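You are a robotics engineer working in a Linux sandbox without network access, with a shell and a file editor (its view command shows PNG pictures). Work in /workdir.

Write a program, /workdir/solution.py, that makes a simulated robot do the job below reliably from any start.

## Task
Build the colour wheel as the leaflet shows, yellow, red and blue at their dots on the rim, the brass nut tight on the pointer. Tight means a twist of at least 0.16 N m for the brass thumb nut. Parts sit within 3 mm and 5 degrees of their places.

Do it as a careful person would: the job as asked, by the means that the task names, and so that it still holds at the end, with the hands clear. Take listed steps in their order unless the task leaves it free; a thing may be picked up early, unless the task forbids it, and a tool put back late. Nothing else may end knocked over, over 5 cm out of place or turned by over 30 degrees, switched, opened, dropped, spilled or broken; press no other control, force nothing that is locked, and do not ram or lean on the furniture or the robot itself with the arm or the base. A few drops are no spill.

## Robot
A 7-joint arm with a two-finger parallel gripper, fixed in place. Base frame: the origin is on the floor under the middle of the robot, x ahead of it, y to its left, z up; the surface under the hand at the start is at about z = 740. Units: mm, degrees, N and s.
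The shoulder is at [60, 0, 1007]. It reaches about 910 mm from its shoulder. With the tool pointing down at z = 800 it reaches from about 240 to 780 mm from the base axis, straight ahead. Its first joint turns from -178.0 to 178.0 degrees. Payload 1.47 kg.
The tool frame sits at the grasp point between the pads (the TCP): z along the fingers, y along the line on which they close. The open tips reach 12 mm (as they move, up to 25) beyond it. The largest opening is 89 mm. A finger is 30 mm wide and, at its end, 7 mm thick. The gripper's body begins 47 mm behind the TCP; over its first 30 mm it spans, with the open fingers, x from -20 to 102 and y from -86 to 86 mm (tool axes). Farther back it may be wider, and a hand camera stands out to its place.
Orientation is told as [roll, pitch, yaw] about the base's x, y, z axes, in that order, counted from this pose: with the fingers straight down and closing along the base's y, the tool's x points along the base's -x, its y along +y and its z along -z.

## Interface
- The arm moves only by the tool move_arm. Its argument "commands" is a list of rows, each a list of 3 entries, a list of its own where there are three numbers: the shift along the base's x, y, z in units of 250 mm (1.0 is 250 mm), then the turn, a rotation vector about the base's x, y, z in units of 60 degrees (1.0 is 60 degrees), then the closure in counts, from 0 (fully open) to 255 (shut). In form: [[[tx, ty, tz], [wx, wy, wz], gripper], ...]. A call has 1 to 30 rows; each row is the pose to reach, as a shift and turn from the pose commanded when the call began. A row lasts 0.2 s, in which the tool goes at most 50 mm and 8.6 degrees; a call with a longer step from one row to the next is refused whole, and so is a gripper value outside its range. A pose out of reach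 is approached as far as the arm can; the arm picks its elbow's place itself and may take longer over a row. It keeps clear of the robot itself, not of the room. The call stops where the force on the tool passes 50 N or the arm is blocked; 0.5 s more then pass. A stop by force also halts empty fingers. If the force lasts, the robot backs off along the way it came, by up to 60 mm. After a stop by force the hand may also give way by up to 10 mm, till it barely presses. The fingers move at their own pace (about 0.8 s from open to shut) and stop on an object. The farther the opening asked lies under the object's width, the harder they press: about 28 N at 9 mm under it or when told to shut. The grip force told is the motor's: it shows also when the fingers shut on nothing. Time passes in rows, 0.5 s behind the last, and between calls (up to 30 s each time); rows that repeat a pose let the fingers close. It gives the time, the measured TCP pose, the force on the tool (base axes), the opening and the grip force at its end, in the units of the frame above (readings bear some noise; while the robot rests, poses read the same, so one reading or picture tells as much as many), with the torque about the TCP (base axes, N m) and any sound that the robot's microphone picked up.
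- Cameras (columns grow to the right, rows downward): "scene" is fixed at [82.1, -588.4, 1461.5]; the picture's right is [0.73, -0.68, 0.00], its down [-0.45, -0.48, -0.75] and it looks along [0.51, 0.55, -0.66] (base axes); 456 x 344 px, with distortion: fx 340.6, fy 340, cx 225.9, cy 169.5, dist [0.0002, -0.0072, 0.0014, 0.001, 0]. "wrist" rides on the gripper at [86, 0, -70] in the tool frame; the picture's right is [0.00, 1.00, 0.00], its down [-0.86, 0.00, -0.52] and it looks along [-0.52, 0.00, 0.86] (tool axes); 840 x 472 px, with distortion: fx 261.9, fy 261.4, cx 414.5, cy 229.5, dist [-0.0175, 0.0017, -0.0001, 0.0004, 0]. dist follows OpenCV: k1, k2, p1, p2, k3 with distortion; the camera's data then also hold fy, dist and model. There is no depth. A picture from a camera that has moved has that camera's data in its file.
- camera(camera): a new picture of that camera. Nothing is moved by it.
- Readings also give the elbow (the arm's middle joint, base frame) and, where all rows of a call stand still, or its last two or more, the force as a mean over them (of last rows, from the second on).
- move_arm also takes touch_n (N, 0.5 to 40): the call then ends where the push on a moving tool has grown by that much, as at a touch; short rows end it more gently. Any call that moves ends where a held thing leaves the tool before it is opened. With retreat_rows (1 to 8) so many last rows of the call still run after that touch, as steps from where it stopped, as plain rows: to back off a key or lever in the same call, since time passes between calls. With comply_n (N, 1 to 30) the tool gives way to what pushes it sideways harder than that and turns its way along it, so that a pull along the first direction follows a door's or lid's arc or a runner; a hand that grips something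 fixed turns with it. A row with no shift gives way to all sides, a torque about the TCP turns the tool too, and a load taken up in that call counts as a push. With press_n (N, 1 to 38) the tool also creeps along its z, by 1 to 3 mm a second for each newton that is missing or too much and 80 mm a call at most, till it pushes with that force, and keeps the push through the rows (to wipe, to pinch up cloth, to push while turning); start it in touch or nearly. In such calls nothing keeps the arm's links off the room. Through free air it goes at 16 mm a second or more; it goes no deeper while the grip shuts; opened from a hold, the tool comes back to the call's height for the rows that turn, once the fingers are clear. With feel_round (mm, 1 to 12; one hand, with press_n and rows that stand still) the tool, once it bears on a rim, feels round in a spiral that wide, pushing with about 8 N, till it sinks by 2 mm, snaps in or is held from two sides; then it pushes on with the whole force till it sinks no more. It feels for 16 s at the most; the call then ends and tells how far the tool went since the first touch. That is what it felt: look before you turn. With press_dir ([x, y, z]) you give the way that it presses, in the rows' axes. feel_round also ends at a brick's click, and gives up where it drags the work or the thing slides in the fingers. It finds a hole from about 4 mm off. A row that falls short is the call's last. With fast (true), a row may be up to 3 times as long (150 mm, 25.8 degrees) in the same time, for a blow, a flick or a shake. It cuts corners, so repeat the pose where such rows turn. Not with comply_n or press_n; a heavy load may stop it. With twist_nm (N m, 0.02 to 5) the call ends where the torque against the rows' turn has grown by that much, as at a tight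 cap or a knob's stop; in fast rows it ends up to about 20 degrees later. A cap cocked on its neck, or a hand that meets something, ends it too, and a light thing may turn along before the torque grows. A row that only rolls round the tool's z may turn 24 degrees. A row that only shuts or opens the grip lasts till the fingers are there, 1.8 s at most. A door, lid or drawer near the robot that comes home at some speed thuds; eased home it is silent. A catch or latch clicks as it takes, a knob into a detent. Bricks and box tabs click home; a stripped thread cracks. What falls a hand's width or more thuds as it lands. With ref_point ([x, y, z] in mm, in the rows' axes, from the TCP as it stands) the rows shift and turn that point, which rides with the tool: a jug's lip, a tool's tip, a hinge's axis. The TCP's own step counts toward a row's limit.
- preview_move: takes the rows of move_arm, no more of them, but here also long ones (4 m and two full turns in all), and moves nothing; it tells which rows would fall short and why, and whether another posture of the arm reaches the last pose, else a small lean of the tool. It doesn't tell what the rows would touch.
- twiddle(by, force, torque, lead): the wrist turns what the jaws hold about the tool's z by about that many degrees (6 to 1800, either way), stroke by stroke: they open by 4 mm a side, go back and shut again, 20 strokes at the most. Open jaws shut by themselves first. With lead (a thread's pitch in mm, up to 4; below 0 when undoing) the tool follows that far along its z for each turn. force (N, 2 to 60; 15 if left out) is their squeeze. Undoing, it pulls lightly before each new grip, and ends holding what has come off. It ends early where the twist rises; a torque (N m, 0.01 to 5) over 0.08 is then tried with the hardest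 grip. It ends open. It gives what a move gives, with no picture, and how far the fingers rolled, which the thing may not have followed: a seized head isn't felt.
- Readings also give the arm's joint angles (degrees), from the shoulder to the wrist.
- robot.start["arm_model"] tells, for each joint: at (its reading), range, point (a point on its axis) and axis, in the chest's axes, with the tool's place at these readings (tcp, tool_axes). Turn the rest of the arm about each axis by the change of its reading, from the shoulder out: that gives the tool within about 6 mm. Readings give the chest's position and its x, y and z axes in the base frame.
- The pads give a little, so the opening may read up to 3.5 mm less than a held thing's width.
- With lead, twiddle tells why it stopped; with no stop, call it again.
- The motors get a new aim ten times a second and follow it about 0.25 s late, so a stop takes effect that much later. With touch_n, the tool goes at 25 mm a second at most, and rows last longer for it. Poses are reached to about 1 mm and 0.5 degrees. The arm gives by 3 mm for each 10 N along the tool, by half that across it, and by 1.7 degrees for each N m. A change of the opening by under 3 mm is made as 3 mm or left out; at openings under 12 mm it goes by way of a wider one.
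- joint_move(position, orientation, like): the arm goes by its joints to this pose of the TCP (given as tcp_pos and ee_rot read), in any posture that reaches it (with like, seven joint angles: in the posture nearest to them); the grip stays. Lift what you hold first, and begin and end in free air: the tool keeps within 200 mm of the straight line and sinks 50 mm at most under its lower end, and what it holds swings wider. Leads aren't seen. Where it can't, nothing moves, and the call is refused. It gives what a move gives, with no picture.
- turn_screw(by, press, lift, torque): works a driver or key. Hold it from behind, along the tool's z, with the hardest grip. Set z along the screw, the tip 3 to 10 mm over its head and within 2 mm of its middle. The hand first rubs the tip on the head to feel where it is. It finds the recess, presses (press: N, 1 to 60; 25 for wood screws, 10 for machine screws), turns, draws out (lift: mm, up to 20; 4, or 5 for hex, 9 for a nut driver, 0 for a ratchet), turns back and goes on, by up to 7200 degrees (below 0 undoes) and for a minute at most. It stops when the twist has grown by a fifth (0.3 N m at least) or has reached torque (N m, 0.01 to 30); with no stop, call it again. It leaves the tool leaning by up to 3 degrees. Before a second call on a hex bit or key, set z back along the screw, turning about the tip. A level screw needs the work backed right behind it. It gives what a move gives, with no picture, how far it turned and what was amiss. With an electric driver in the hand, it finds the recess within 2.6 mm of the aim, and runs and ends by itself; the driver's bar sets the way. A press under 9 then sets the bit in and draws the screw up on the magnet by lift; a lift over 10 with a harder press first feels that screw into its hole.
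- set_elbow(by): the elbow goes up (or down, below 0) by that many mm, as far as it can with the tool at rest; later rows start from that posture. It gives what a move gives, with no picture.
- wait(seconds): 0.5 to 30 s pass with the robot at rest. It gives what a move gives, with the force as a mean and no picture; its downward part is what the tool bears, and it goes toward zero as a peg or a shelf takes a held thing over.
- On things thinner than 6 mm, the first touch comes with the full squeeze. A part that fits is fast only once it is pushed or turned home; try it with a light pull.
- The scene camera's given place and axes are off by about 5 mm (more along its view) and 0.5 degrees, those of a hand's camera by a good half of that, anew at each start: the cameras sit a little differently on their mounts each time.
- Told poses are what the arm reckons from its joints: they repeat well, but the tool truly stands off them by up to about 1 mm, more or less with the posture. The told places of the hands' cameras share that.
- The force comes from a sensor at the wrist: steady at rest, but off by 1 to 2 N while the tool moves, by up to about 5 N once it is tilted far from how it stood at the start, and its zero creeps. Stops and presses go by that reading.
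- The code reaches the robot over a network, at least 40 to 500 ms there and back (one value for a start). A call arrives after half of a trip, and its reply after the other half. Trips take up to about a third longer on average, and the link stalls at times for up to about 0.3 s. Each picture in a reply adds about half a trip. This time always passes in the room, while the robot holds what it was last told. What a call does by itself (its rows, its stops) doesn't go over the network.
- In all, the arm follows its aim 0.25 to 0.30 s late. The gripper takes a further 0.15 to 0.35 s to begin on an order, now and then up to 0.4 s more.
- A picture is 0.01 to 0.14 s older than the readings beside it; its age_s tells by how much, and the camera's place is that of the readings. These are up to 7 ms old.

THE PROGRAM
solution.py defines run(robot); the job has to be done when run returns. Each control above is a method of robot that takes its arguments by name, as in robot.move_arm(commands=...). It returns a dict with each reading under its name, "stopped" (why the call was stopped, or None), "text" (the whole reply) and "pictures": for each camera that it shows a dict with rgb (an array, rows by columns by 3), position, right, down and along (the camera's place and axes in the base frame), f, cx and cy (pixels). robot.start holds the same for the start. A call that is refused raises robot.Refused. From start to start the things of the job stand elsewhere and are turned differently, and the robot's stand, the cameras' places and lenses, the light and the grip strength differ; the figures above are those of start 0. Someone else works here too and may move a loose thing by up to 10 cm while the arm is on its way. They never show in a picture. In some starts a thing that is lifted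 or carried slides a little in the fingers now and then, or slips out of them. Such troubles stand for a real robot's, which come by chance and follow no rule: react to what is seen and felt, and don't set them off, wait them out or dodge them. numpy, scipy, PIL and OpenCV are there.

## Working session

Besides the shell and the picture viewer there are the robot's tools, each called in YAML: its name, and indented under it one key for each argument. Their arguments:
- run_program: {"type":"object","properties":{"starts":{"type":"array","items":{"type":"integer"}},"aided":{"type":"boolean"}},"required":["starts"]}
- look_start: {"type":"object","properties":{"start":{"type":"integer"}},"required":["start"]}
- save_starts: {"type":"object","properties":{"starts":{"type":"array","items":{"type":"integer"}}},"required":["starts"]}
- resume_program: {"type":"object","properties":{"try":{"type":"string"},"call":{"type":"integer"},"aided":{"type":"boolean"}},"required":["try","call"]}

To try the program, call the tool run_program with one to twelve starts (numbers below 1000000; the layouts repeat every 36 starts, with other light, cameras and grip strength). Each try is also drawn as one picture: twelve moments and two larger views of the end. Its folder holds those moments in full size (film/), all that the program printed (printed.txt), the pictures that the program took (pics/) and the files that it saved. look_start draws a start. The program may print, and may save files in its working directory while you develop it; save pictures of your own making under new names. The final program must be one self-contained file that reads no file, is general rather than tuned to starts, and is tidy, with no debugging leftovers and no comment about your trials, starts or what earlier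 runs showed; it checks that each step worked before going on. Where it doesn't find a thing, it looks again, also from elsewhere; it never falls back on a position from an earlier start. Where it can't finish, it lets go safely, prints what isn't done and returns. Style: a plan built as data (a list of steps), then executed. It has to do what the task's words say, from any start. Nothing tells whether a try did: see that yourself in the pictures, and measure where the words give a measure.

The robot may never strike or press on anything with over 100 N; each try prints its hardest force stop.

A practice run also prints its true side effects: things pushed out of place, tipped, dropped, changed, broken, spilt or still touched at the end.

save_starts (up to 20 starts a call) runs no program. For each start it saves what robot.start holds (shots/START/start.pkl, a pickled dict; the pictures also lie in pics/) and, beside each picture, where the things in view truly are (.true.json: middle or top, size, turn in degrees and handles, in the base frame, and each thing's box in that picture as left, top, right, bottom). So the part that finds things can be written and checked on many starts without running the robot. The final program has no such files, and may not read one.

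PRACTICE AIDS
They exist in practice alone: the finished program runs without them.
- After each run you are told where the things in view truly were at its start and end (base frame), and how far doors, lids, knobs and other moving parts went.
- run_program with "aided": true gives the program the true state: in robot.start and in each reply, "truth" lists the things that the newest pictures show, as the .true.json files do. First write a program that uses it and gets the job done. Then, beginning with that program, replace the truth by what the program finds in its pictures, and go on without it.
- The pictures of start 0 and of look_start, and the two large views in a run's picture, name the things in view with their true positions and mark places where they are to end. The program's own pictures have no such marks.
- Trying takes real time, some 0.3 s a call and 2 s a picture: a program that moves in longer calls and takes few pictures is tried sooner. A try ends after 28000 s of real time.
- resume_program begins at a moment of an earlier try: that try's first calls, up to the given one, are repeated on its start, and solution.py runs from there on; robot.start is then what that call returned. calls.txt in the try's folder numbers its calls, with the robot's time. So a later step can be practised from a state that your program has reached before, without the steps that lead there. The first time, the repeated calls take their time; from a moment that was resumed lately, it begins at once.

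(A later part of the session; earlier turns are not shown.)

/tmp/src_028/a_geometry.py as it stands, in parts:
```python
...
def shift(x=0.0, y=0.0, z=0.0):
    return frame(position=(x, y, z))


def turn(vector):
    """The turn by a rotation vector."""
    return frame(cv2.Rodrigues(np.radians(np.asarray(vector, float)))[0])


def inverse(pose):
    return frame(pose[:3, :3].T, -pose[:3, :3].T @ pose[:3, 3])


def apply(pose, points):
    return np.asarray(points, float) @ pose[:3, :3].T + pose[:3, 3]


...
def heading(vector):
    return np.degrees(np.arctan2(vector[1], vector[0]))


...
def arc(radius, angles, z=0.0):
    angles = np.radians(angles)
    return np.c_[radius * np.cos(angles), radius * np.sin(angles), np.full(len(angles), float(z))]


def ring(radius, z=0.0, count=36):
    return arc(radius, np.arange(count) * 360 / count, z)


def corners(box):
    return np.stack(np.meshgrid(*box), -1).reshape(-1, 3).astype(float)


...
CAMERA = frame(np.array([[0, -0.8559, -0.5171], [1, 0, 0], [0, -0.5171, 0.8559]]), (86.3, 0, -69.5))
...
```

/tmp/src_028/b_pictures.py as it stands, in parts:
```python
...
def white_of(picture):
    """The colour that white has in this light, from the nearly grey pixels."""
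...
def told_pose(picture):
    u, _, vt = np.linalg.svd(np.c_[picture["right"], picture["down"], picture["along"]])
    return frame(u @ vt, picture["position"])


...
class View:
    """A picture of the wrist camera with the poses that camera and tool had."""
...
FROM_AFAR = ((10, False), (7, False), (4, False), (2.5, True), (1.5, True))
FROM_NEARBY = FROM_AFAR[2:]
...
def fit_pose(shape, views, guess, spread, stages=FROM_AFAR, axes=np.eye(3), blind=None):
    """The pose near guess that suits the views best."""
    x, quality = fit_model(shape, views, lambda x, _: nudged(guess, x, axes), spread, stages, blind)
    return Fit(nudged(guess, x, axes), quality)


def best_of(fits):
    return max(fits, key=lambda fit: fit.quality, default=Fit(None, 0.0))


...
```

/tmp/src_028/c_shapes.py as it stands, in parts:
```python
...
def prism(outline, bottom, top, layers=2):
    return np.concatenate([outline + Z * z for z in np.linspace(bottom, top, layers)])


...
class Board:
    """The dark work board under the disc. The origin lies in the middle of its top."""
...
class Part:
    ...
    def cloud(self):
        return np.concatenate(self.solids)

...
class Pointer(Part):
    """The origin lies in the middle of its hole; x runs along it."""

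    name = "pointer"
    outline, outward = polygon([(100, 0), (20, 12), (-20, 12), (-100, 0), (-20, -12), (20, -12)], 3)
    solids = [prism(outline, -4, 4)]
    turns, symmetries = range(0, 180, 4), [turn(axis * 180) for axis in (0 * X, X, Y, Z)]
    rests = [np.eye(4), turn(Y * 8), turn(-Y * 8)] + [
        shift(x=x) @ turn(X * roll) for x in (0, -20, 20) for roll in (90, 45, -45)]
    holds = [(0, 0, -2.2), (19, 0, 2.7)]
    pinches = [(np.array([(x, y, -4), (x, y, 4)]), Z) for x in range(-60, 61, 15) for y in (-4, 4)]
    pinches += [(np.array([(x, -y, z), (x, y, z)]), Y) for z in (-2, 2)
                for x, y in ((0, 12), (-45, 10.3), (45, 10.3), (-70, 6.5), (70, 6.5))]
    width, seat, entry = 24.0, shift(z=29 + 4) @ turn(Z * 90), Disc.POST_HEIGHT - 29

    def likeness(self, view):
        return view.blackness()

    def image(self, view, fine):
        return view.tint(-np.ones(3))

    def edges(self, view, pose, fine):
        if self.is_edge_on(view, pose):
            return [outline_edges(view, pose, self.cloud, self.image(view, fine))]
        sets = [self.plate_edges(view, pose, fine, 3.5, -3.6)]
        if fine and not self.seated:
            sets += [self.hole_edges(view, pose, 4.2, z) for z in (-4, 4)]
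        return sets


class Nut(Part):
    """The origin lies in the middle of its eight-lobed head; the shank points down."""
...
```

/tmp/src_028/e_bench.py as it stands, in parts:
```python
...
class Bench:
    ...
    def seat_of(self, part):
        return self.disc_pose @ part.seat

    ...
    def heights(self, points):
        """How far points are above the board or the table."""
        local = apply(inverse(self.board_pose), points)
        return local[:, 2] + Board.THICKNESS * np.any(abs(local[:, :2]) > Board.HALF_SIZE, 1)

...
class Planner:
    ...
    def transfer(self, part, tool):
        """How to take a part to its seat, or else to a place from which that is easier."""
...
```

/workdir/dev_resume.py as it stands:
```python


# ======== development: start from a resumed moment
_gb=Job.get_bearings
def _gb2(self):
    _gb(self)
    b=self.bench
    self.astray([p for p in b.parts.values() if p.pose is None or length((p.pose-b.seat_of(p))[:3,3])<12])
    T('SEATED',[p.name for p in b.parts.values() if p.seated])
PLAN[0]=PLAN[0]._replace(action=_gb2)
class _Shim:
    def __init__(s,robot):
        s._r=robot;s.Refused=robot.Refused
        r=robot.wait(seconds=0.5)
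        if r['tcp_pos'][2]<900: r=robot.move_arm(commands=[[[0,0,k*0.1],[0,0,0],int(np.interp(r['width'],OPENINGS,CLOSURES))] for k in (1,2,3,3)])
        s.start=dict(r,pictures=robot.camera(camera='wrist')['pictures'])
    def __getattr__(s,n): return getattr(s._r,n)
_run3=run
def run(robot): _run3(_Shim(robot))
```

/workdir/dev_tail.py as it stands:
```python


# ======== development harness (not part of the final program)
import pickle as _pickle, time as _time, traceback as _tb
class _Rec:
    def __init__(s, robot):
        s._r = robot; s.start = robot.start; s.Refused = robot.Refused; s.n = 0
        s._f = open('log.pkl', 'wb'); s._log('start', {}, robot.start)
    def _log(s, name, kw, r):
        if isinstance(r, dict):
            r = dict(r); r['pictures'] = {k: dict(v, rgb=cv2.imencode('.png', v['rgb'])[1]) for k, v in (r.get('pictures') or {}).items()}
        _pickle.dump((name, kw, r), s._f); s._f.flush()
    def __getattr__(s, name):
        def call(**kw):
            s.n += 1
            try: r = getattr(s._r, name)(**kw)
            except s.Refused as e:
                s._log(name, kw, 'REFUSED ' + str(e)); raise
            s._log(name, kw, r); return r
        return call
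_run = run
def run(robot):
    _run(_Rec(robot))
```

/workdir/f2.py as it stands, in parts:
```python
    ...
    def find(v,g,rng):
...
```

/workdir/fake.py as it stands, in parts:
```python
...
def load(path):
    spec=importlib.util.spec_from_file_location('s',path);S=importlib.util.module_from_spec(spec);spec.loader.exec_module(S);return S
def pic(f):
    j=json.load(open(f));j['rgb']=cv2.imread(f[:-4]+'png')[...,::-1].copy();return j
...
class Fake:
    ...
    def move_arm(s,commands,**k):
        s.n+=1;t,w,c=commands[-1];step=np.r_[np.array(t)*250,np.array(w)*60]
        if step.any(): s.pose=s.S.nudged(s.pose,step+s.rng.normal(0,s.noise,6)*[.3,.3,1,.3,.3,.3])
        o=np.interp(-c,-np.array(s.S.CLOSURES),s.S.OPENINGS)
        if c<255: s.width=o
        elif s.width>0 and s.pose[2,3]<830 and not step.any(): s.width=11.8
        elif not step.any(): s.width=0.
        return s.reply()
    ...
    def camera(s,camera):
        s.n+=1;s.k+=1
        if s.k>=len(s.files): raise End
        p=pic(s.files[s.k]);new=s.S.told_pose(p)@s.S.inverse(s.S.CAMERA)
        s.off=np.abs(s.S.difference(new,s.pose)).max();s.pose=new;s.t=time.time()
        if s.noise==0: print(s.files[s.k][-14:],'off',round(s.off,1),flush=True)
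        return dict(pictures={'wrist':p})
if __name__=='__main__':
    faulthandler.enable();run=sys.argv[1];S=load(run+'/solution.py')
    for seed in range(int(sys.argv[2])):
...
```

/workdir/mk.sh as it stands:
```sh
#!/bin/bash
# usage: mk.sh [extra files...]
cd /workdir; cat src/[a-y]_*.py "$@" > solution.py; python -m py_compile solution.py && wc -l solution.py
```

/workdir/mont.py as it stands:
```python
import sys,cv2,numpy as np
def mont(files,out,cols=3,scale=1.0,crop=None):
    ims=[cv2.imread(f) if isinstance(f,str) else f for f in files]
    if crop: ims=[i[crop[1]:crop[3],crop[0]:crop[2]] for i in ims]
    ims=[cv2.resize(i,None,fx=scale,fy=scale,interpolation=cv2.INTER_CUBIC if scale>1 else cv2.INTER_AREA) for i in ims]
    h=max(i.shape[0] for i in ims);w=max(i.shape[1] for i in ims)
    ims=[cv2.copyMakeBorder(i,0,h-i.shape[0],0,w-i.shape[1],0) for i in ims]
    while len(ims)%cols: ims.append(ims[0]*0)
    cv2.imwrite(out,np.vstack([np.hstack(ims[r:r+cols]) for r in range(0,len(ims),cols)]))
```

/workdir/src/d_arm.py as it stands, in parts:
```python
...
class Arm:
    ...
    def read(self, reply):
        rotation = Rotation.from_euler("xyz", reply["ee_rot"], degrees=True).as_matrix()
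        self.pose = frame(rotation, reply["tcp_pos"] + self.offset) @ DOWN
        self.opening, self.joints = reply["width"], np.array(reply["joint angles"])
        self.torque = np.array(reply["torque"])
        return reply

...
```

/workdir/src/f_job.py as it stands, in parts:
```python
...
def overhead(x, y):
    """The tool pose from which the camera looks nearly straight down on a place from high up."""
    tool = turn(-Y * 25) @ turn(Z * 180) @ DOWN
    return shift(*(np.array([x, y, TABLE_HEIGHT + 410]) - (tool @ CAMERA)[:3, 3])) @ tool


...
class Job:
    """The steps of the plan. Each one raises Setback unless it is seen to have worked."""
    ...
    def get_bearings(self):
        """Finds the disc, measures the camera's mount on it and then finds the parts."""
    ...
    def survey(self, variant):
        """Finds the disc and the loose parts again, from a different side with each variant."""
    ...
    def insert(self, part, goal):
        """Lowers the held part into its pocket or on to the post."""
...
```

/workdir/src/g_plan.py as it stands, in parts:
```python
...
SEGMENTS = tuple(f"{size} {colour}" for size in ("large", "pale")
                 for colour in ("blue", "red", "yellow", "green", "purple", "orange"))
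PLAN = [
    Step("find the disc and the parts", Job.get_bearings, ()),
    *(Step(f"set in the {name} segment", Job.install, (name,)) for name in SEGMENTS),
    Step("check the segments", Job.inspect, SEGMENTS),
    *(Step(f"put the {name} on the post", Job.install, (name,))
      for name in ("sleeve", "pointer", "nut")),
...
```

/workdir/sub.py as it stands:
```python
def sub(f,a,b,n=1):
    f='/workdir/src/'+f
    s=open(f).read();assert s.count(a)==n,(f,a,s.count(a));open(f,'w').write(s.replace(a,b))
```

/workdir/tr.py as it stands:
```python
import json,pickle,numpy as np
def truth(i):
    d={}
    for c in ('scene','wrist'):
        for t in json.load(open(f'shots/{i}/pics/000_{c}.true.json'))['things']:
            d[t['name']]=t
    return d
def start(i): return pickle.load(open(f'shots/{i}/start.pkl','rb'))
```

```bash
cd /workdir && cat t21.py; cat lib.py | head -40; cat dev_drop.py; grep -n "" runs/031_start225/calls.txt | sed -n 236,275p | cut -d: -f2 | tr '\n' ';'; python -c "import mujoco" 
```

```text
# offline: planner coverage for round parts and the pointer lying on the wheel
from lib import *
from tr import start
from multiprocessing import Pool
from scipy.spatial import cKDTree
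cv2.setNumThreads(1)
order=list(SEGMENTS)+['sleeve','pointer','nut']
V=False
def one(a):
    name,kind,seed=a;rng=np.random.default_rng(seed)
    job=Job(type('R',(),{'start':start(0)}));b=job.bench
    b.disc_pose=shift(575,rng.choice([-10,90,-110]),772);b.board_pose=b.disc_pose@Board.UNDER_DISC
    for n in order[:order.index(name)]: b.parts[n].seated=True;b.parts[n].pose=b.seat_of(b.parts[n])
    p=b.parts[name];obs=b.obstacles(p)
    while True:
        r=rng.uniform(15,125) if kind[0]!='b' else rng.uniform(140,160);t=rng.uniform(0,360)
        rest={'up':np.eye(4),'down':turn(X*180),'lie':turn(Y*90),'edge':turn(X*90)}[kind.split('-')[-1]]
        pose=shift(*(b.disc_pose[:3,3]+arc(r,[t])[0]))@turn(Z*rng.uniform(0,360))@rest
        z=774.8 if kind[0]!='b' else 749
        pose=shift(z=z-apply(pose,p.cloud)[:,2].min())@pose
        local=apply(inverse(pose),obs[obs[:,2]>z+1])
        if name=='pointer': hit=(abs(local[:,2])<4)&(abs(local[:,1])<np.minimum(12,12*(100-abs(local[:,0]))/80))
        elif name=='sleeve': hit=(abs(local[:,2])<14.5)&(length(local[:,:2])<11)
        else: hit=(local[:,2]>-13)&(local[:,2]<8)&(length(local[:,:2])<12.3)
        if not hit.any() and (kind[0]!='b' or length(apply(inverse(b.disc_pose)@pose,p.cloud)[:,:2]).min()>135): break
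    p.pose=pose;tool=overhead(465,260)
    for j in range(5):
        try: tr=job.planner.transfer(p,tool)
        except Setback as e: return name,kind,-1-j,(round(r),round(t))
        if V: print('  ',j,tr.final,'from',p.pose[:3,3].round(),p.pose[:3,2].round(1),'w',round(tr.grasp.width),'c',round(tr.grasp.cost,1),'lean',angle_between(tr.grasp.tool[:3,2],-Z).round(),to_polar(tr.pose@tr.grasp.tool).round(),'->',to_polar(tr.goal@tr.grasp.tool).round(),tr.goal[:3,3].round(),tr.goal[:3,2].round(1))
        if tr.final: return name,kind,j,None
        g=tr.goal
        if 0.5<abs(g[2,2])<0.9 and not p.can_lie: g=shift(*g[:3,3])@turn(Z*heading(g[:3,0]))
        p.pose=shift(z=-b.heights(apply(g,p.cloud)).min())@g
    return name,kind,9,(round(r),round(t))
if __name__=='__main__':
    kinds=[('sleeve','up'),('sleeve','lie'),('sleeve','b-lie'),('sleeve','b-up'),('nut','up'),('nut','down'),('nut','lie'),('nut','b-lie'),('nut','b-down'),('nut','b-up'),('pointer','up'),('pointer','edge')]
    with Pool(2) as P:
        for n,k in kinds:
            R=P.map(one,[(n,k,s) for s in range(30)],1)
            print(n,k,dict(Counter(r[2] for r in R)),[r[3] for r in R if r[3]],flush=True)
# dev: load src pieces into one namespace
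import glob,pickle,time,sys
for _f in sorted(glob.glob('/workdir/src/[a-y]_*.py')): exec(compile(open(_f).read(),_f,'exec'))
from mont import mont
np.set_printoptions(precision=2,suppress=True,linewidth=170)
NOM=frame(np.array([[0,-.8559,-.5172],[1,0,0],[0,-.5172,.8559]]),(86.3,0,-69.5))
M4=frame(turn([0.03,0.12,-0.04])[:3,:3],(-0.1,-2.14,1.11))
def oldview(n,white=None,mount=M4):
    d=pickle.load(open('/workdir/runs/'+n+'.pkl','rb'));c=d['pic'];t=told_pose(c)
    return View(c,t@mount,t@inverse(NOM),d['width'],white_of(c) if white is None else white)
def pv(p):
    return np.r_[p[:3,3],heading(p[:3,0]),np.degrees(np.arcsin(np.clip(p[:2,2],-1,1)))]
def draw(view,items,size=None,scale=3,blind=None):
    "items: (shape,pose)"
    im=np.uint8(np.clip(view.rgb*200,0,255))[:,:,::-1]
    pts=[]
    for k,(sh,p) in enumerate(items):
        m=view.hand if blind is None or k else np.maximum(view.hand,blind)
        for e in sh.edges(view,p,True):
            e=unhidden(view,p,e,m)
            if len(e.points): pts.append(view.project(apply(p,e.points)))
    pts=np.concatenate(pts) if pts else np.array([[420.,236]])
    o=np.zeros(2,int)
    if size:
        c=((pts.min(0)+pts.max(0))/2).astype(int);o=np.clip(c-size//2,0,[840-size,472-size]);im=im[o[1]:o[1]+size,o[0]:o[0]+size]
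    im=cv2.resize(im,None,fx=scale,fy=scale,interpolation=cv2.INTER_CUBIC)
    for q in pts: cv2.circle(im,tuple(int(a) for a in (((q-o+.5)*scale-.5)*16).round()),14,(255,0,255),-1,cv2.LINE_AA,4)
    return im
def readlog(run):
    out=[]
    with open(f'/workdir/runs/{run}/log.pkl','rb') as f:
        while True:
            try: out.append(pickle.load(f))
            except EOFError: break
    for n,kw,r in out:
        if isinstance(r,dict):
            for p in r['pictures'].values(): p['rgb']=cv2.imdecode(p['rgb'],1)
    return out
def logviews(run,mount=np.eye(4)):
    vs=[];w=None;op=88


# ======== development: let parts fall on purpose to exercise the recovery
_ins=Job.insert;_dropped=set();_rng=None
def _ins2(self,part,goal):
    global _rng
    arm=self.arm
    if _rng is None: _rng=np.random.default_rng(int(abs(self.bench.disc_pose[0,3]*1e4))%100000)
    if part.name in _dropped or _rng.random()>(0.9 if not isinstance(part,Segment) else 0.4):
        _dropped.add(part.name);return _ins(self,part,goal)
    _dropped.add(part.name)
    tool=shift(z=part.entry+12)@goal@inverse(self.grip)
    way=self.planner.way(arm.pose,tool,arm.opening,part,self.grip)
    k=int(_rng.uniform(0.35,0.95)*len(way))
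    opened=round(np.interp(part.width+14,OPENINGS,CLOSURES))
    if isinstance(part,Segment) and _rng.random()<0.5:
        arm.move(way[:k+1]);p=to_polar(arm.pose);p[2]=TABLE_HEIGHT+135;p[3:5]=0
        arm.move(line(arm.pose,from_polar(*p)));p[3]=_rng.choice([-62,62]);p[5]=np.clip(p[5],-40,40);q=from_polar(*p)
        if posture(q): arm.follow(line(arm.pose,q)+[q])
        arm.grip(part.width+14);p[3]=0;p[2]+=20;arm.follow(line(arm.pose,from_polar(*p)))
        T('DROP tilted',part.name,arm.pose[:3,3])
    else:
        arm.follow(way[:max(k-8,1)]);start=arm.pose;rows=[]
        for j,pose in enumerate(way[max(k-8,1):k+6]):
            s=difference(pose,start);rows.append([(s[:3]/250).tolist(),(s[3:]/60).tolist(),opened if j>=5 else arm.closure])
        try: arm.read(arm.robot.move_arm(commands=rows))
        except arm.robot.Refused: pass
        arm.grip(part.width+14);arm.follow(line(arm.pose,shift(z=30)@arm.pose))
        T('DROP on the way',part.name,arm.pose[:3,3])
    arm.grip(0)
    raise Setback('dropped on purpose')
Job.insert=_ins2
236 464.7 s move_arm;237 464.9 s camera;238 469.5 s move_arm;239 469.8 s camera;240 473.5 s move_arm;241 476.1 s move_arm;242 476.4 s camera;243 479.7 s move_arm;244 479.9 s camera;245 482.3 s move_arm;246 484.7 s move_arm;247 486.5 s move_arm;248 491.5 s move_arm;249 492.7 s move_arm;250 493.0 s camera;251 494.6 s move_arm;252 495.8 s move_arm;253 496.9 s move_arm;254 498.8 s move_arm;255 500.2 s move_arm;256 500.4 s camera;257 501.9 s move_arm;258 503.1 s move_arm;259 504.3 s move_arm;260 507.7 s move_arm;261 512.6 s move_arm;262 514.2 s move_arm;263 516.0 s move_arm;264 516.2 s camera;265 518.0 s move_arm;266 521.5 s move_arm;267 521.8 s camera;268 523.9 s move_arm;269 524.1 s camera;270 525.7 s move_arm;271 528.1 s move_arm;272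 529.8 s move_arm;273 531.8 s move_arm;274 532.8 s move_arm;275 534.3 s move_arm;
```

```bash
cd /workdir && python - <<'EOF'
import cv2, numpy as np, glob
def last(d,n): return sorted(glob.glob(d+'/pics/*_wrist.png'),key=lambda p:int(p.split('/')[-1].split('_')[0]))[-n:]
t=[cv2.resize(cv2.imread(f)[60:330,280:550],None,fx=1.1,fy=1.1) for f in last('runs/031_start224',5)]
u=[cv2.resize(cv2.imread(f)[60:330,280:550],None,fx=1.1,fy=1.1) for f in last('runs/031_start226',5)]
cv2.imwrite('v/a.png',np.vstack([np.hstack(t),np.hstack(u)]));print(last('runs/031_start224',5))
EOF
```

```text
['runs/031_start224/pics/408_wrist.png', 'runs/031_start224/pics/415_wrist.png', 'runs/031_start224/pics/418_wrist.png', 'runs/031_start224/pics/430_wrist.png', 'runs/031_start224/pics/433_wrist.png']
```

View /workdir/v/a.png

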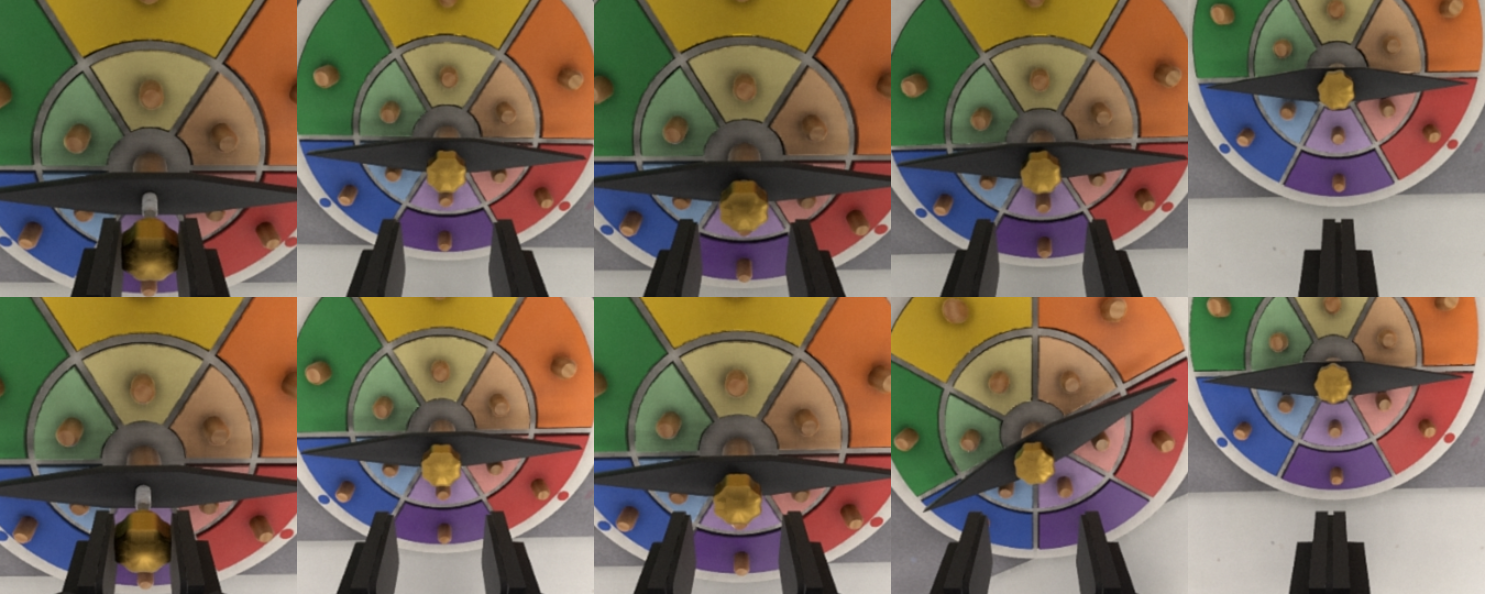

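```bash
cd /workdir && cat > t25.py <<'EOF'
# offline: planner coverage for parts settled under gravity on whatever lies below
from lib import *
from tr import start
from multiprocessing import Pool
from scipy.optimize import minimize
cv2.setNumThreads(1)
order=list(SEGMENTS)+['sleeve','pointer','nut']
def scene(name,rng):
    job=Job(type('R',(),{'start':start(0)}));b=job.bench
    b.disc_pose=shift(rng.choice([575,575,575,625]),rng.choice([-10,90,-110,140,-10]),772);b.board_pose=b.disc_pose@Board.UNDER_DISC
    for n in order[:order.index(name)]: b.parts[n].seated=True;b.parts[n].pose=b.seat_of(b.parts[n])
    home=b.disc_pose@shift(32,-173,-11)
    b.cradles=apply(home,corners(((-44,-36,36,44),(-14,0,14),(-8,0))))
    if order.index(name)<13: b.parts['pointer'].pose=home
    c=b.disc_pose[:3,3];H=np.full((700,700),749.,np.float32)
    def put(pts,z):
        m=np.zeros(H.shape,np.uint8);cv2.fillConvexPoly(m,cv2.convexHull(np.int32((pts[:,1::-1]-c[1::-1]+350).round())),1);H[m>0]=np.maximum(H[m>0],z)
    put(c+ring(135,0,90),772);put(c+ring(4),824)
    for s in(-1,1): put(apply(home,corners(((36*s,44*s),(-14,14),(0,)))),757)
    for p in b.parts.values():
        if p.pose is not None:
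            for s in p.solids: w=apply(p.pose,s);put(w,w[:,2].max())
    return job,home,lambda w:H[tuple(np.int32((w[:,:2]-c[:2]+350).round()).clip(0,699).T)]
def dense(p):
    if p.name=='pointer':
        g=np.array([(x,y,0) for x in range(-98,99,2) for y in range(-12,13,2) if abs(y)<=12*(100-abs(x))/80])
        return prism(np.r_[g,p.outline],-4,4)
    return p.cloud
def settle(p,H,xy,yaw,r0):
    pts=dense(p);com=p.cloud.mean(0)
    def pose(a):
        q=shift(*xy,0)@turn(Z*yaw)@turn(Y*a[1])@turn(X*a[0])@shift(*-com);w=apply(q,pts);return shift(z=(H(w)-w[:,2]).max())@q
    f=lambda a:apply(pose(a),com)[2]
    r=min((minimize(f,np.array(s,float),method='Nelder-Mead',options=dict(initial_simplex=np.array(s)+[[0,0],[14,0],[0,5]])) for s in ((r0,0),(r0-10,-6),(r0+10,6))),key=lambda r:r.fun)
    return pose(r.x),r.x
def one(a):
    name,kind,seed=a;rng=np.random.default_rng(seed);job,home,H=scene(name,rng);b=job.bench;p=b.parts[name]
    if kind=='cradle': xy=home[:2,3]+rng.uniform(-1,1,2)*(25,26);yaw=rng.normal(0,8)
    elif kind=='rim': xy=b.disc_pose[:2,3]+arc(rng.uniform(110,170),[rng.uniform(-130,-50)])[0,:2];yaw=rng.uniform(-90,90)
    else: xy=b.disc_pose[:2,3]+arc(rng.uniform(20,110),[rng.uniform(-170,-10) if name=='pointer' else rng.uniform(0,360)])[0,:2];yaw=rng.uniform(-180,180)
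    p.pose,ang=settle(p,H,xy,yaw,rng.choice([0,0,40,-40]) if name=='pointer' else 0)
    info=(seed,*map(int,ang.round()));tool=overhead(465,260)
    for j in range(5):
        try: tr=job.planner.transfer(p,tool)
        except Setback as e: return -1-j,info
        if tr.final: return j,None
        g=tr.goal
        if g[2,2]>0.5 or name=='pointer' and abs(g[2,2])>0.2: g=shift(*g[:3,3])@turn(Z*heading(g[:3,0]))
        p.pose=shift(z=-b.heights(apply(g,p.cloud)).min())@g
    return 9,info
if __name__=='__main__':
    with Pool(2) as P:
        for spec in sys.argv[2:]:
            n,k=spec.split(':');t=time.time()
            R=P.map(one,[(n,k,s) for s in range(int(sys.argv[1]))],1)
            print(n,k,dict(Counter(r[0] for r in R)),[r[1] for r in R if r[1]],round(time.time()-t),flush=True)
EOF
OMP_NUM_THREADS=1 timeout 550 python t25.py 50 pointer:cradle pointer:rim pointer:disc
cat > /tmp/nutang.py <<'EOF'
import sys;sys.path.insert(0,'/workdir')
from lib import *
from fake import pic
for run,cy in (('031_start224',-10),('031_start226',-10)):
    fs=sorted(glob.glob(f'runs/{run}/pics/*_wrist.json'));w=white_of(pic(fs[1]));n=Nut();out=[]
    for f,z in zip(fs[-4:],(829.5,829.5,822,822)):
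        p=pic(f);c=told_pose(p);v=View(p,c,c@inverse(CAMERA),37,w)
        ft=best_of(fit_pose(n,[v],shift(575,cy,z)@turn(Z*a),(5,5,3,.1,.1,10),FROM_AFAR+FROM_NEARBY) for a in range(0,45,9))
        out.append((round(heading(ft.pose[:3,0])%45,1),round(ft.quality,2)))
    print(run,[tuple(map(float,o)) for o in out])
EOF
python /tmp/nutang.py
```

```text
pointer cradle {1: 22, -1: 5, 0: 23} [(4, -17, 3), (10, -35, 2), (33, 27, 0), (35, -19, 3), (40, -21, 2)] 59
pointer rim {1: 17, 0: 31, -1: 2} [(14, 36, -18), (45, 20, -12)] 34
pointer disc {1: 31, 0: 19} [] 125
031_start224 [(43.8, 0.93), (44.8, 0.88), (7.5, 0.83), (4.0, 0.91)]
031_start226 [(44.0, 0.95), (44.7, 0.87), (19.7, 0.84), (19.8, 0.89)]
```

```bash
cd /workdir && cat > solution.py <<'EOF'
import numpy as np
def run(robot):
    def show(tag,r0):
        rs=[robot.wait(seconds=0.5) for _ in range(3)];r=rs[-1]
        c=robot.camera(camera='wrist')
        t={x['name']:x for x in c.get('truth') or r.get('truth') or []}
        n=t.get('brass thumb nut',{})
        print(tag,'now',r0['torque'][2],'rest',np.mean([q['torque'][2] for q in rs]).round(2),'F',r['force'],'w',r['width'],'yaw',r['ee_rot'][2],'nut',n.get('yaw'),n.get('centre'),'ptr',t.get('wheel pointer',{}).get('yaw'))
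    print(robot.start['text'][robot.start['text'].find('fingers rolled'):][:200])
    show('open',robot.start)
    show('shut',robot.move_arm(commands=[[[0,0,0],[0,0,0],255]]*2))
    for k in range(5):
        show(k,robot.move_arm(commands=[[[0,0,0],[0,0,-4/60],255],[[0,0,0],[0,0,-8/60],255]]))
    show('open',robot.move_arm(commands=[[[0,0,0],[0,0,0],145]]*3))
EOF
```

```text
(no output)
```

resume_program:
  try: "031_start224"
  call: 371
  aided: true

```text
start 224: the program ran to its end; ended at 1131 s after 39 calls; force stops 0; side effects: none; picture: runs/032_start224/film.png
truly, at the start (base frame, mm): large yellow segment middle [713.0, 370.0, 762.0], turned -51.0 degrees; pale yellow segment middle [261.0, -249.0, 753.0], turned -119.0 degrees; large orange segment middle [447.0, -449.0, 762.0], turned 126.0 degrees; pale orange segment middle [722.0, 255.0, 762.0], turned 150.0 degrees; large red segment middle [539.0, 335.0, 762.0], turned -38.0 degrees; pale red segment middle [688.0, -256.0, 762.0], turned 171.0 degrees; large purple segment middle [729.0, -364.0, 762.0], turned 129.0 degrees; pale purple segment middle [384.0, 112.0, 753.0], turned 92.0 degrees; large blue segment middle [558.0, -375.0, 762.0], turned 0.0 degrees; pale blue segment middle [351.0, 318.0, 753.0], turned -176.0 degrees; large green segment middle [429.0, 201.0, 761.0], turned 70.0 degrees; pale green segment middle [346.0, 19.0, 753.0], turned 97.0 degrees; pointer sleeve middle [539.0, 237.0, 763.0], turned -47.0 degrees; wheel pointer middle [607.0, -183.0, 761.0], turned 0.0 degrees; brass thumb nut middle [367.0, -79.0, 750.0], turned -95.0 degrees; colour wheel disc middle [575.0, -10.0, 786.0], turned -90.0 degrees
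truly, at the end (base frame, mm): large yellow segment middle [668.0, -10.0, 778.0], turned 0.0 degrees; pale yellow segment middle [623.0, -11.0, 778.0], turned 0.0 degrees; large orange segment middle [622.0, -92.0, 778.0], turned -60.0 degrees; pale orange segment middle [599.0, -53.0, 778.0], turned -60.0 degrees; large red segment middle [528.0, -92.0, 778.0], turned -120.0 degrees; pale red segment middle [550.0, -53.0, 778.0], turned -120.0 degrees; large purple segment middle [480.0, -10.0, 778.0], turned 180.0 degrees; pale purple segment middle [527.0, -11.0, 778.0], turned 180.0 degrees; large blue segment middle [528.0, 70.0, 778.0], turned 120.0 degrees; pale blue segment middle [550.0, 31.0, 778.0], turned 120.0 degrees; large green segment middle [621.0, 70.0, 778.0], turned 60.0 degrees; pale green segment middle [598.0, 30.0, 778.0], turned 60.0 degrees; pointer sleeve middle [574.0, -11.0, 786.0], turned -87.0 degrees; wheel pointer middle [575.0, -10.0, 805.0], turned 90.0 degrees; brass thumb nut middle [574.0, -10.0, 819.0], turned -106.0 degrees; colour wheel disc middle [574.0, -10.0, 786.0], turned -90.0 degrees
fingers rolled: 200.0
strokes: 4
stopped: the twist at the wrist rose to the torque asked for
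open now -0.01 rest -0.01 F [0.2, 0.1, 0.5] w 37.7 yaw -173.9 nut -106.0 [574.0, -10.0, 819.0] ptr 90.0
shut now -0.01 rest 0.0 F [1.3, 0.3, 0.3] w 24.1 yaw -173.8 nut -106.0 [574.0, -10.0, 819.0] ptr 90.0
0 now 0.24 rest 0.12 F [0.2, -0.2, 0.4] w 25.2 yaw 178.2 nut -106.0 [574.0, -10.0, 819.0] ptr 89.0
1 now 0.17 rest 0.12 F [0.0, 0.0, 0.5] w 25.5 yaw 170.2 nut -106.0 [574.0, -10.0, 819.0] ptr 89.0
2 now 0.13 rest 0.03 F [0.2, -0.3, 0.7] w 25.9 yaw 162.2 nut -107.0 [574.0, -10.0, 819.0] ptr 89.0
3 now 0.05 rest -0.01 F [-0.1, -0.1, 0.5] w 25.5 yaw 153.8 nut -106.0 [574.0, -10.0, 819.0] ptr 89.0
4 now -0.06 rest -0.09 F [0.4, -0.3, 0.7] w 24.8 yaw 145.7 nut -106.0 [574.0, -10.0, 819.0] ptr 89.0
open now -0.01 rest -0.02 F [0.2, 0.3, 0.6] w 38.1 yaw 145.7 nut -106.0 [574.0, -10.0, 819.0] ptr 90.0
```

```bash
cd /workdir && cat > /tmp/e.py <<'EOF'
from sub import sub
sub('c_shapes.py','''    pinches += [(np.array([(x, -y, z), (x, y, z)]), Y) for z in (-2, 2)
                for x, y in ((0, 12), (-45, 10.3), (45, 10.3), (-70, 6.5), (70, 6.5))]
''','''    # From edge to edge, or from corner to corner if it lies rolled against something.
    pinches += [(np.array([(x, -y, low), (x, y, high)]), apply(turn(X * roll), Y))
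                for x, y in ((0, 12), (-45, 10.3), (45, 10.3), (-70, 6.5), (70, 6.5))
                for roll, low, high in ((0, -2, -2), (0, 2, 2), (15, -4, 4), (-15, 4, -4),
                                        (30, -4, 4), (-30, 4, -4), (45, -4, 4), (-45, 4, -4))]
''')
EOF
PYTHONPATH=/workdir python /tmp/e.py; ./mk.sh; OMP_NUM_THREADS=1 timeout 570 python t25.py 120 pointer:cradle pointer:rim
```

```text
1650 solution.py
pointer cradle {1: 54, 0: 66} [] 332
```

```bash
cd /workdir; pgrep -af t25 | head; wc -l solution.py; tail -3 solution.py; grep -n "rolled against" -A5 src/c_shapes.py; cat > /tmp/two.py <<'EOF'
import sys;sys.path.insert(0,'/workdir')
from t25 import *
for s in (14,45):
    t=time.time();print(s,one(('pointer','rim',s)),round(time.time()-t,1),flush=True)
for s in (4,10,33):
    t=time.time();print(s,one(('pointer','cradle',s)),round(time.time()-t,1),flush=True)
EOF
OMP_NUM_THREADS=1 timeout 400 python /tmp/two.py
```

```text
1650 solution.py
            setbacks[step] += 1
            upset = step
    print("The colour wheel is built.")
304:    # From edge to edge, or from corner to corner if it lies rolled against something.
305-    pinches += [(np.array([(x, -y, low), (x, y, high)]), apply(turn(X * roll), Y))
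306-                for x, y in ((0, 12), (-45, 10.3), (45, 10.3), (-70, 6.5), (70, 6.5))
307-                for roll, low, high in ((0, -2, -2), (0, 2, 2), (15, -4, 4), (-15, 4, -4),
308-                                        (30, -4, 4), (-30, 4, -4), (45, -4, 4), (-45, 4, -4))]
309-    width, seat, entry = 24.0, shift(z=29 + 4) @ turn(Z * 90), Disc.POST_HEIGHT - 29
14 (1, None) 16.9
45 (1, None) 11.8
4 (1, None) 12.1
10 (1, None) 13.6
33 (1, None) 14.2
```

```bash
cd /workdir && python - <<'EOF'
s=open('dev_resume.py').read()
if 'cradles' not in s:
    s=s.replace("    b=self.bench\n","    b=self.bench\n    b.cradles=apply(b.disc_pose@shift(32,-173,-11),corners(((-44,-36,36,44),(-14,0,14),(-8,0))))\n")
    open('dev_resume.py','w').write(s)
EOF
sed -n 272,284p runs/031_start225/calls.txt; ./mk.sh dev_trace.py dev_tail.py dev_resume.py
```

```text
272 529.8 s move_arm
273 531.8 s move_arm
274 532.8 s move_arm
275 534.3 s move_arm
276 536.2 s move_arm
277 537.8 s move_arm
278 541.6 s move_arm
279 541.9 s camera
280 546.2 s move_arm
281 546.5 s camera
282 550.9 s move_arm
283 552.6 s joint_move
284 554.0 s move_arm
1743 solution.py
```

resume_program:
  try: "031_start225"
  call: 279

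```text
start 225: the program ran to its end; ended at 878 s after 163 calls; force stops 0; side effects: none; picture: runs/033_start225/film.png
truly, at the start (base frame, mm): large yellow segment middle [663.0, 424.0, 762.0], turned 77.0 degrees; pale yellow segment middle [551.0, -255.0, 762.0], turned 0.0 degrees; large orange segment middle [415.0, -405.0, 760.0], turned -103.0 degrees; pale orange segment middle [710.0, 275.0, 762.0], turned -42.0 degrees; large red segment middle [558.0, 355.0, 762.0], turned 0.0 degrees; pale red segment middle [631.0, -255.0, 762.0], turned 0.0 degrees; large purple segment middle [673.0, -380.0, 762.0], turned 167.0 degrees; pale purple segment middle [369.0, 14.0, 753.0], turned 125.0 degrees; large blue segment middle [558.0, -375.0, 762.0], turned 0.0 degrees; pale blue segment middle [555.0, 196.0, 762.0], turned 64.0 degrees; large green segment middle [480.0, 335.0, 762.0], turned -4.0 degrees; pale green segment middle [474.0, -284.0, 762.0], turned 56.0 degrees; pointer sleeve middle [382.0, 183.0, 754.0], turned 74.0 degrees; wheel pointer middle [607.0, -183.0, 761.0], turned 0.0 degrees; brass thumb nut middle [440.0, -193.0, 759.0], turned 104.0 degrees; colour wheel disc middle [575.0, -10.0, 786.0], turned -90.0 degrees
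truly, at the end (base frame, mm): large yellow segment middle [668.0, -10.0, 778.0], turned 0.0 degrees; pale yellow segment middle [623.0, -9.0, 778.0], turned 0.0 degrees; large orange segment middle [623.0, -91.0, 778.0], turned -60.0 degrees; pale orange segment middle [598.0, -51.0, 778.0], turned -59.0 degrees; large red segment middle [528.0, -91.0, 778.0], turned -121.0 degrees; pale red segment middle [552.0, -51.0, 778.0], turned -120.0 degrees; large purple segment middle [482.0, -10.0, 778.0], turned 180.0 degrees; pale purple segment middle [527.0, -10.0, 778.0], turned 179.0 degrees; large blue segment middle [528.0, 71.0, 778.0], turned 120.0 degrees; pale blue segment middle [550.0, 32.0, 778.0], turned 120.0 degrees; large green segment middle [622.0, 72.0, 778.0], turned 60.0 degrees; pale green segment middle [599.0, 32.0, 778.0], turned 61.0 degrees; pointer sleeve middle [575.0, -10.0, 786.0], turned 42.0 degrees; wheel pointer middle [606.0, -202.0, 758.0], turned 0.0 degrees; brass thumb nut middle [440.0, -193.0, 759.0], turned 104.0 degrees; colour wheel disc middle [575.0, -10.0, 786.0], turned -90.0 degrees
Trying to find the disc and the parts: the pictures of the disc do not agree
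Trying to find the disc and the parts: the pictures of the disc do not agree
Trying to find the disc and the parts: the pictures of the disc do not agree
Trying to find the disc and the parts: the pictures of the disc do not agree
Trying to find the disc and the parts: the pictures of the disc do not agree
Trying to find the disc and the parts: the pictures of the disc do not agree
Trying to find the disc and the parts: the pictures of the disc do not agree
Trying to find the disc and the parts: the pictures of the disc do not agree
Trying to find the disc and the parts: the pictures of the disc do not agree
Trying to find the disc and the parts: the pictures of the disc do not agree
Not done: find the disc and the parts; set in the large blue segment; set in the large red segment; set in the large yellow segment; set in the large green segment; set in the large purple segment; set in the large orange segment; set in the pale blue segment; set in the pale red segment; set in the pale yellow segment; set in the pale green segment; set in the pale purple segment; set in the pale orange segment; check the segments; put the sleeve on the post; put the pointer on the post; put the nut on the post; tighten the nut; check the finished wheel
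```

```bash
cd /workdir && cat > mkresume.py <<'EOF'
# writes a dev tail that starts from the state of a clean run: python mkresume.py run last_seated_step
import sys,numpy as np
from fake import *
run,upto=sys.argv[1:3];S=load(run+'/solution.py');f=Fake(S,run,0,1e-9);job=S.Job(f);job.get_bearings();b=job.bench
names=list(S.SEGMENTS)+['sleeve','pointer','nut'];seated=names[:names.index(upto)+1]
open('dev_state.py','w').write(f'''

# ======== development: start from a resumed moment
def _gb2(self):
    b=self.bench;self.arm.mount=np.array({job.arm.mount.tolist()});self.arm.white=np.array({job.arm.white.tolist()})
    b.disc_pose=np.array({b.disc_pose.tolist()});b.board_pose=np.array({b.board_pose.tolist()});b.cradles=np.array({b.cradles.tolist()})
    for n in {seated}: b.parts[n].seated=True;b.parts[n].pose=b.seat_of(b.parts[n])
    self.oriented=True;self.survey(0)
PLAN[0]=PLAN[0]._replace(action=_gb2)
class _Shim:
    def __init__(s,robot):
        s._r=robot;s.Refused=robot.Refused
        s.start=dict(robot.wait(seconds=0.5),pictures=robot.camera(camera='wrist')['pictures'])
    def __getattr__(s,n): return getattr(s._r,n)
_run3=run
def run(robot): _run3(_Shim(robot))
''')
EOF
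python mkresume.py runs/031_start225 sleeve && ./mk.sh dev_trace.py dev_tail.py dev_state.py
```

```text
1739 solution.py
```

resume_program:
  try: "031_start225"
  call: 279

```text
start 225: the program ran to its end; ended at 885 s after 87 calls; force stops 0; side effects: none; picture: runs/034_start225/film.png
truly, at the start (base frame, mm): large yellow segment middle [663.0, 424.0, 762.0], turned 77.0 degrees; pale yellow segment middle [551.0, -255.0, 762.0], turned 0.0 degrees; large orange segment middle [415.0, -405.0, 760.0], turned -103.0 degrees; pale orange segment middle [710.0, 275.0, 762.0], turned -42.0 degrees; large red segment middle [558.0, 355.0, 762.0], turned 0.0 degrees; pale red segment middle [631.0, -255.0, 762.0], turned 0.0 degrees; large purple segment middle [673.0, -380.0, 762.0], turned 167.0 degrees; pale purple segment middle [369.0, 14.0, 753.0], turned 125.0 degrees; large blue segment middle [558.0, -375.0, 762.0], turned 0.0 degrees; pale blue segment middle [555.0, 196.0, 762.0], turned 64.0 degrees; large green segment middle [480.0, 335.0, 762.0], turned -4.0 degrees; pale green segment middle [474.0, -284.0, 762.0], turned 56.0 degrees; pointer sleeve middle [382.0, 183.0, 754.0], turned 74.0 degrees; wheel pointer middle [607.0, -183.0, 761.0], turned 0.0 degrees; brass thumb nut middle [440.0, -193.0, 759.0], turned 104.0 degrees; colour wheel disc middle [575.0, -10.0, 786.0], turned -90.0 degrees
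truly, at the end (base frame, mm): large yellow segment middle [668.0, -9.0, 778.0], turned 0.0 degrees; pale yellow segment middle [622.0, -9.0, 778.0], turned 0.0 degrees; large orange segment middle [622.0, -90.0, 778.0], turned -60.0 degrees; pale orange segment middle [598.0, -50.0, 778.0], turned -60.0 degrees; large red segment middle [528.0, -90.0, 778.0], turned -120.0 degrees; pale red segment middle [551.0, -50.0, 778.0], turned -120.0 degrees; large purple segment middle [481.0, -9.0, 778.0], turned 180.0 degrees; pale purple segment middle [527.0, -9.0, 778.0], turned 179.0 degrees; large blue segment middle [528.0, 71.0, 778.0], turned 120.0 degrees; pale blue segment middle [550.0, 32.0, 778.0], turned 120.0 degrees; large green segment middle [621.0, 72.0, 778.0], turned 60.0 degrees; pale green segment middle [598.0, 32.0, 778.0], turned 61.0 degrees; pointer sleeve middle [575.0, -9.0, 786.0], turned 42.0 degrees; wheel pointer middle [574.0, -9.0, 805.0], turned 89.0 degrees; brass thumb nut middle [574.0, -9.0, 819.0], turned 89.0 degrees; colour wheel disc middle [574.0, -9.0, 786.0], turned -90.0 degrees
The nut bears a twist of 0.26 N m.
The colour wheel is built.
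```

```bash
cd /workdir; ./mk.sh; rm -rf /tmp/src_034; cp -r src /tmp/src_034; grep "plan\|took\|SETBACK" runs/034_start225/trace.txt | cut -c1-150; OMP_NUM_THREADS=1 timeout 540 python t25.py 30 "large red:disc" "large orange:disc" "pale red:disc" "pale orange:disc" "large purple:rim" "pale yellow:rim"
```

```text
1650 solution.py
  plan pointer False exact False cost 1.7 w 15.3 spin -180 [-18. 648. 778.  -2.  -1.  18.] [-24. 655. 781. -27. -12.  24.]
  plan pointer False exact False cost 1.7 w 15.3 spin -180 [-18. 648. 778.  -3.  -1.  18.] [-24. 655. 781. -27. -12.  24.]
  took 15.5 [ -7.1  47.3 -13.8  81.2   9.1  51.5 -22.3] t 610.4
  plan pointer True exact True cost 0.0 w 24.0 spin 0 [-28. 598. 776.   1.   1.  26.] [ -1. 514. 828.  -0.  -0.  91.]
  plan pointer True exact True cost 0.0 w 24.0 spin 0 [-28. 598. 776.   2.   1.  26.] [ -1. 514. 828.  -0.  -0.  91.]
  took 23.9 [-31.2  39.1   2.6  93.8   1.3  48.7 -28.1] t 653.2
  plan nut True exact True cost 0.0 w 25.0 spin 0 [-27. 426. 784.   0.   0.  19.] [ -1. 514. 844.  -0.  -0.   1.]
  plan nut True exact True cost 0.0 w 25.0 spin 0 [-27. 426. 784.   0.   0.  19.] [ -1. 514. 844.  -0.  -0.   1.]
  took 23.9 [-35.9  11.3   8.7 137.9  -2.9  31.  -16.1] t 695.4
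large red disc {0: 26, 1: 4} [] 22
large orange disc {0: 25, 1: 5} [] 21
pale red disc {0: 27, 1: 3} [] 18
pale orange disc {0: 25, 1: 5} [] 22
large purple rim {0: 29, 1: 1} [] 8
pale yellow rim {0: 28, 1: 2} [] 9
```

```bash
cd /workdir && cat > /tmp/c.py <<'EOF'
import sys;sys.path.insert(0,'/workdir')
from t21 import *
with Pool(2) as P:
    for n,k in [('sleeve','up'),('sleeve','lie'),('nut','up'),('nut','down'),('nut','lie')]:
        R=P.map(one,[(n,k,s) for s in range(24)],1)
        print(n,k,dict(Counter(r[2] for r in R)),[r[3] for r in R if r[3]],flush=True)
EOF
OMP_NUM_THREADS=1 timeout 560 python /tmp/c.py; grep -h "left the tool" runs/0[23]*/printed.txt | sed 's/.*row \([0-9]*\).*/\1/' | sort -n | uniq -c | tr '\n' ';'
```

```text
sleeve up {0: 20, 1: 4} []
sleeve lie {1: 16, 2: 7, -1: 1} [(23, 341)]
nut up {0: 16, 1: 8} []
nut down {2: 6, 3: 16, -1: 2} [(47, 217), (37, 32)]
nut lie {1: 6, 2: 15, -1: 3} [(25, 156), (33, 201), (37, 32)]
      2 4;      7 5;      2 6;      1 7;      1 8;      1 10;      1 11;      1 12;      3 13;      1 14;      1 16;      1 19;
```

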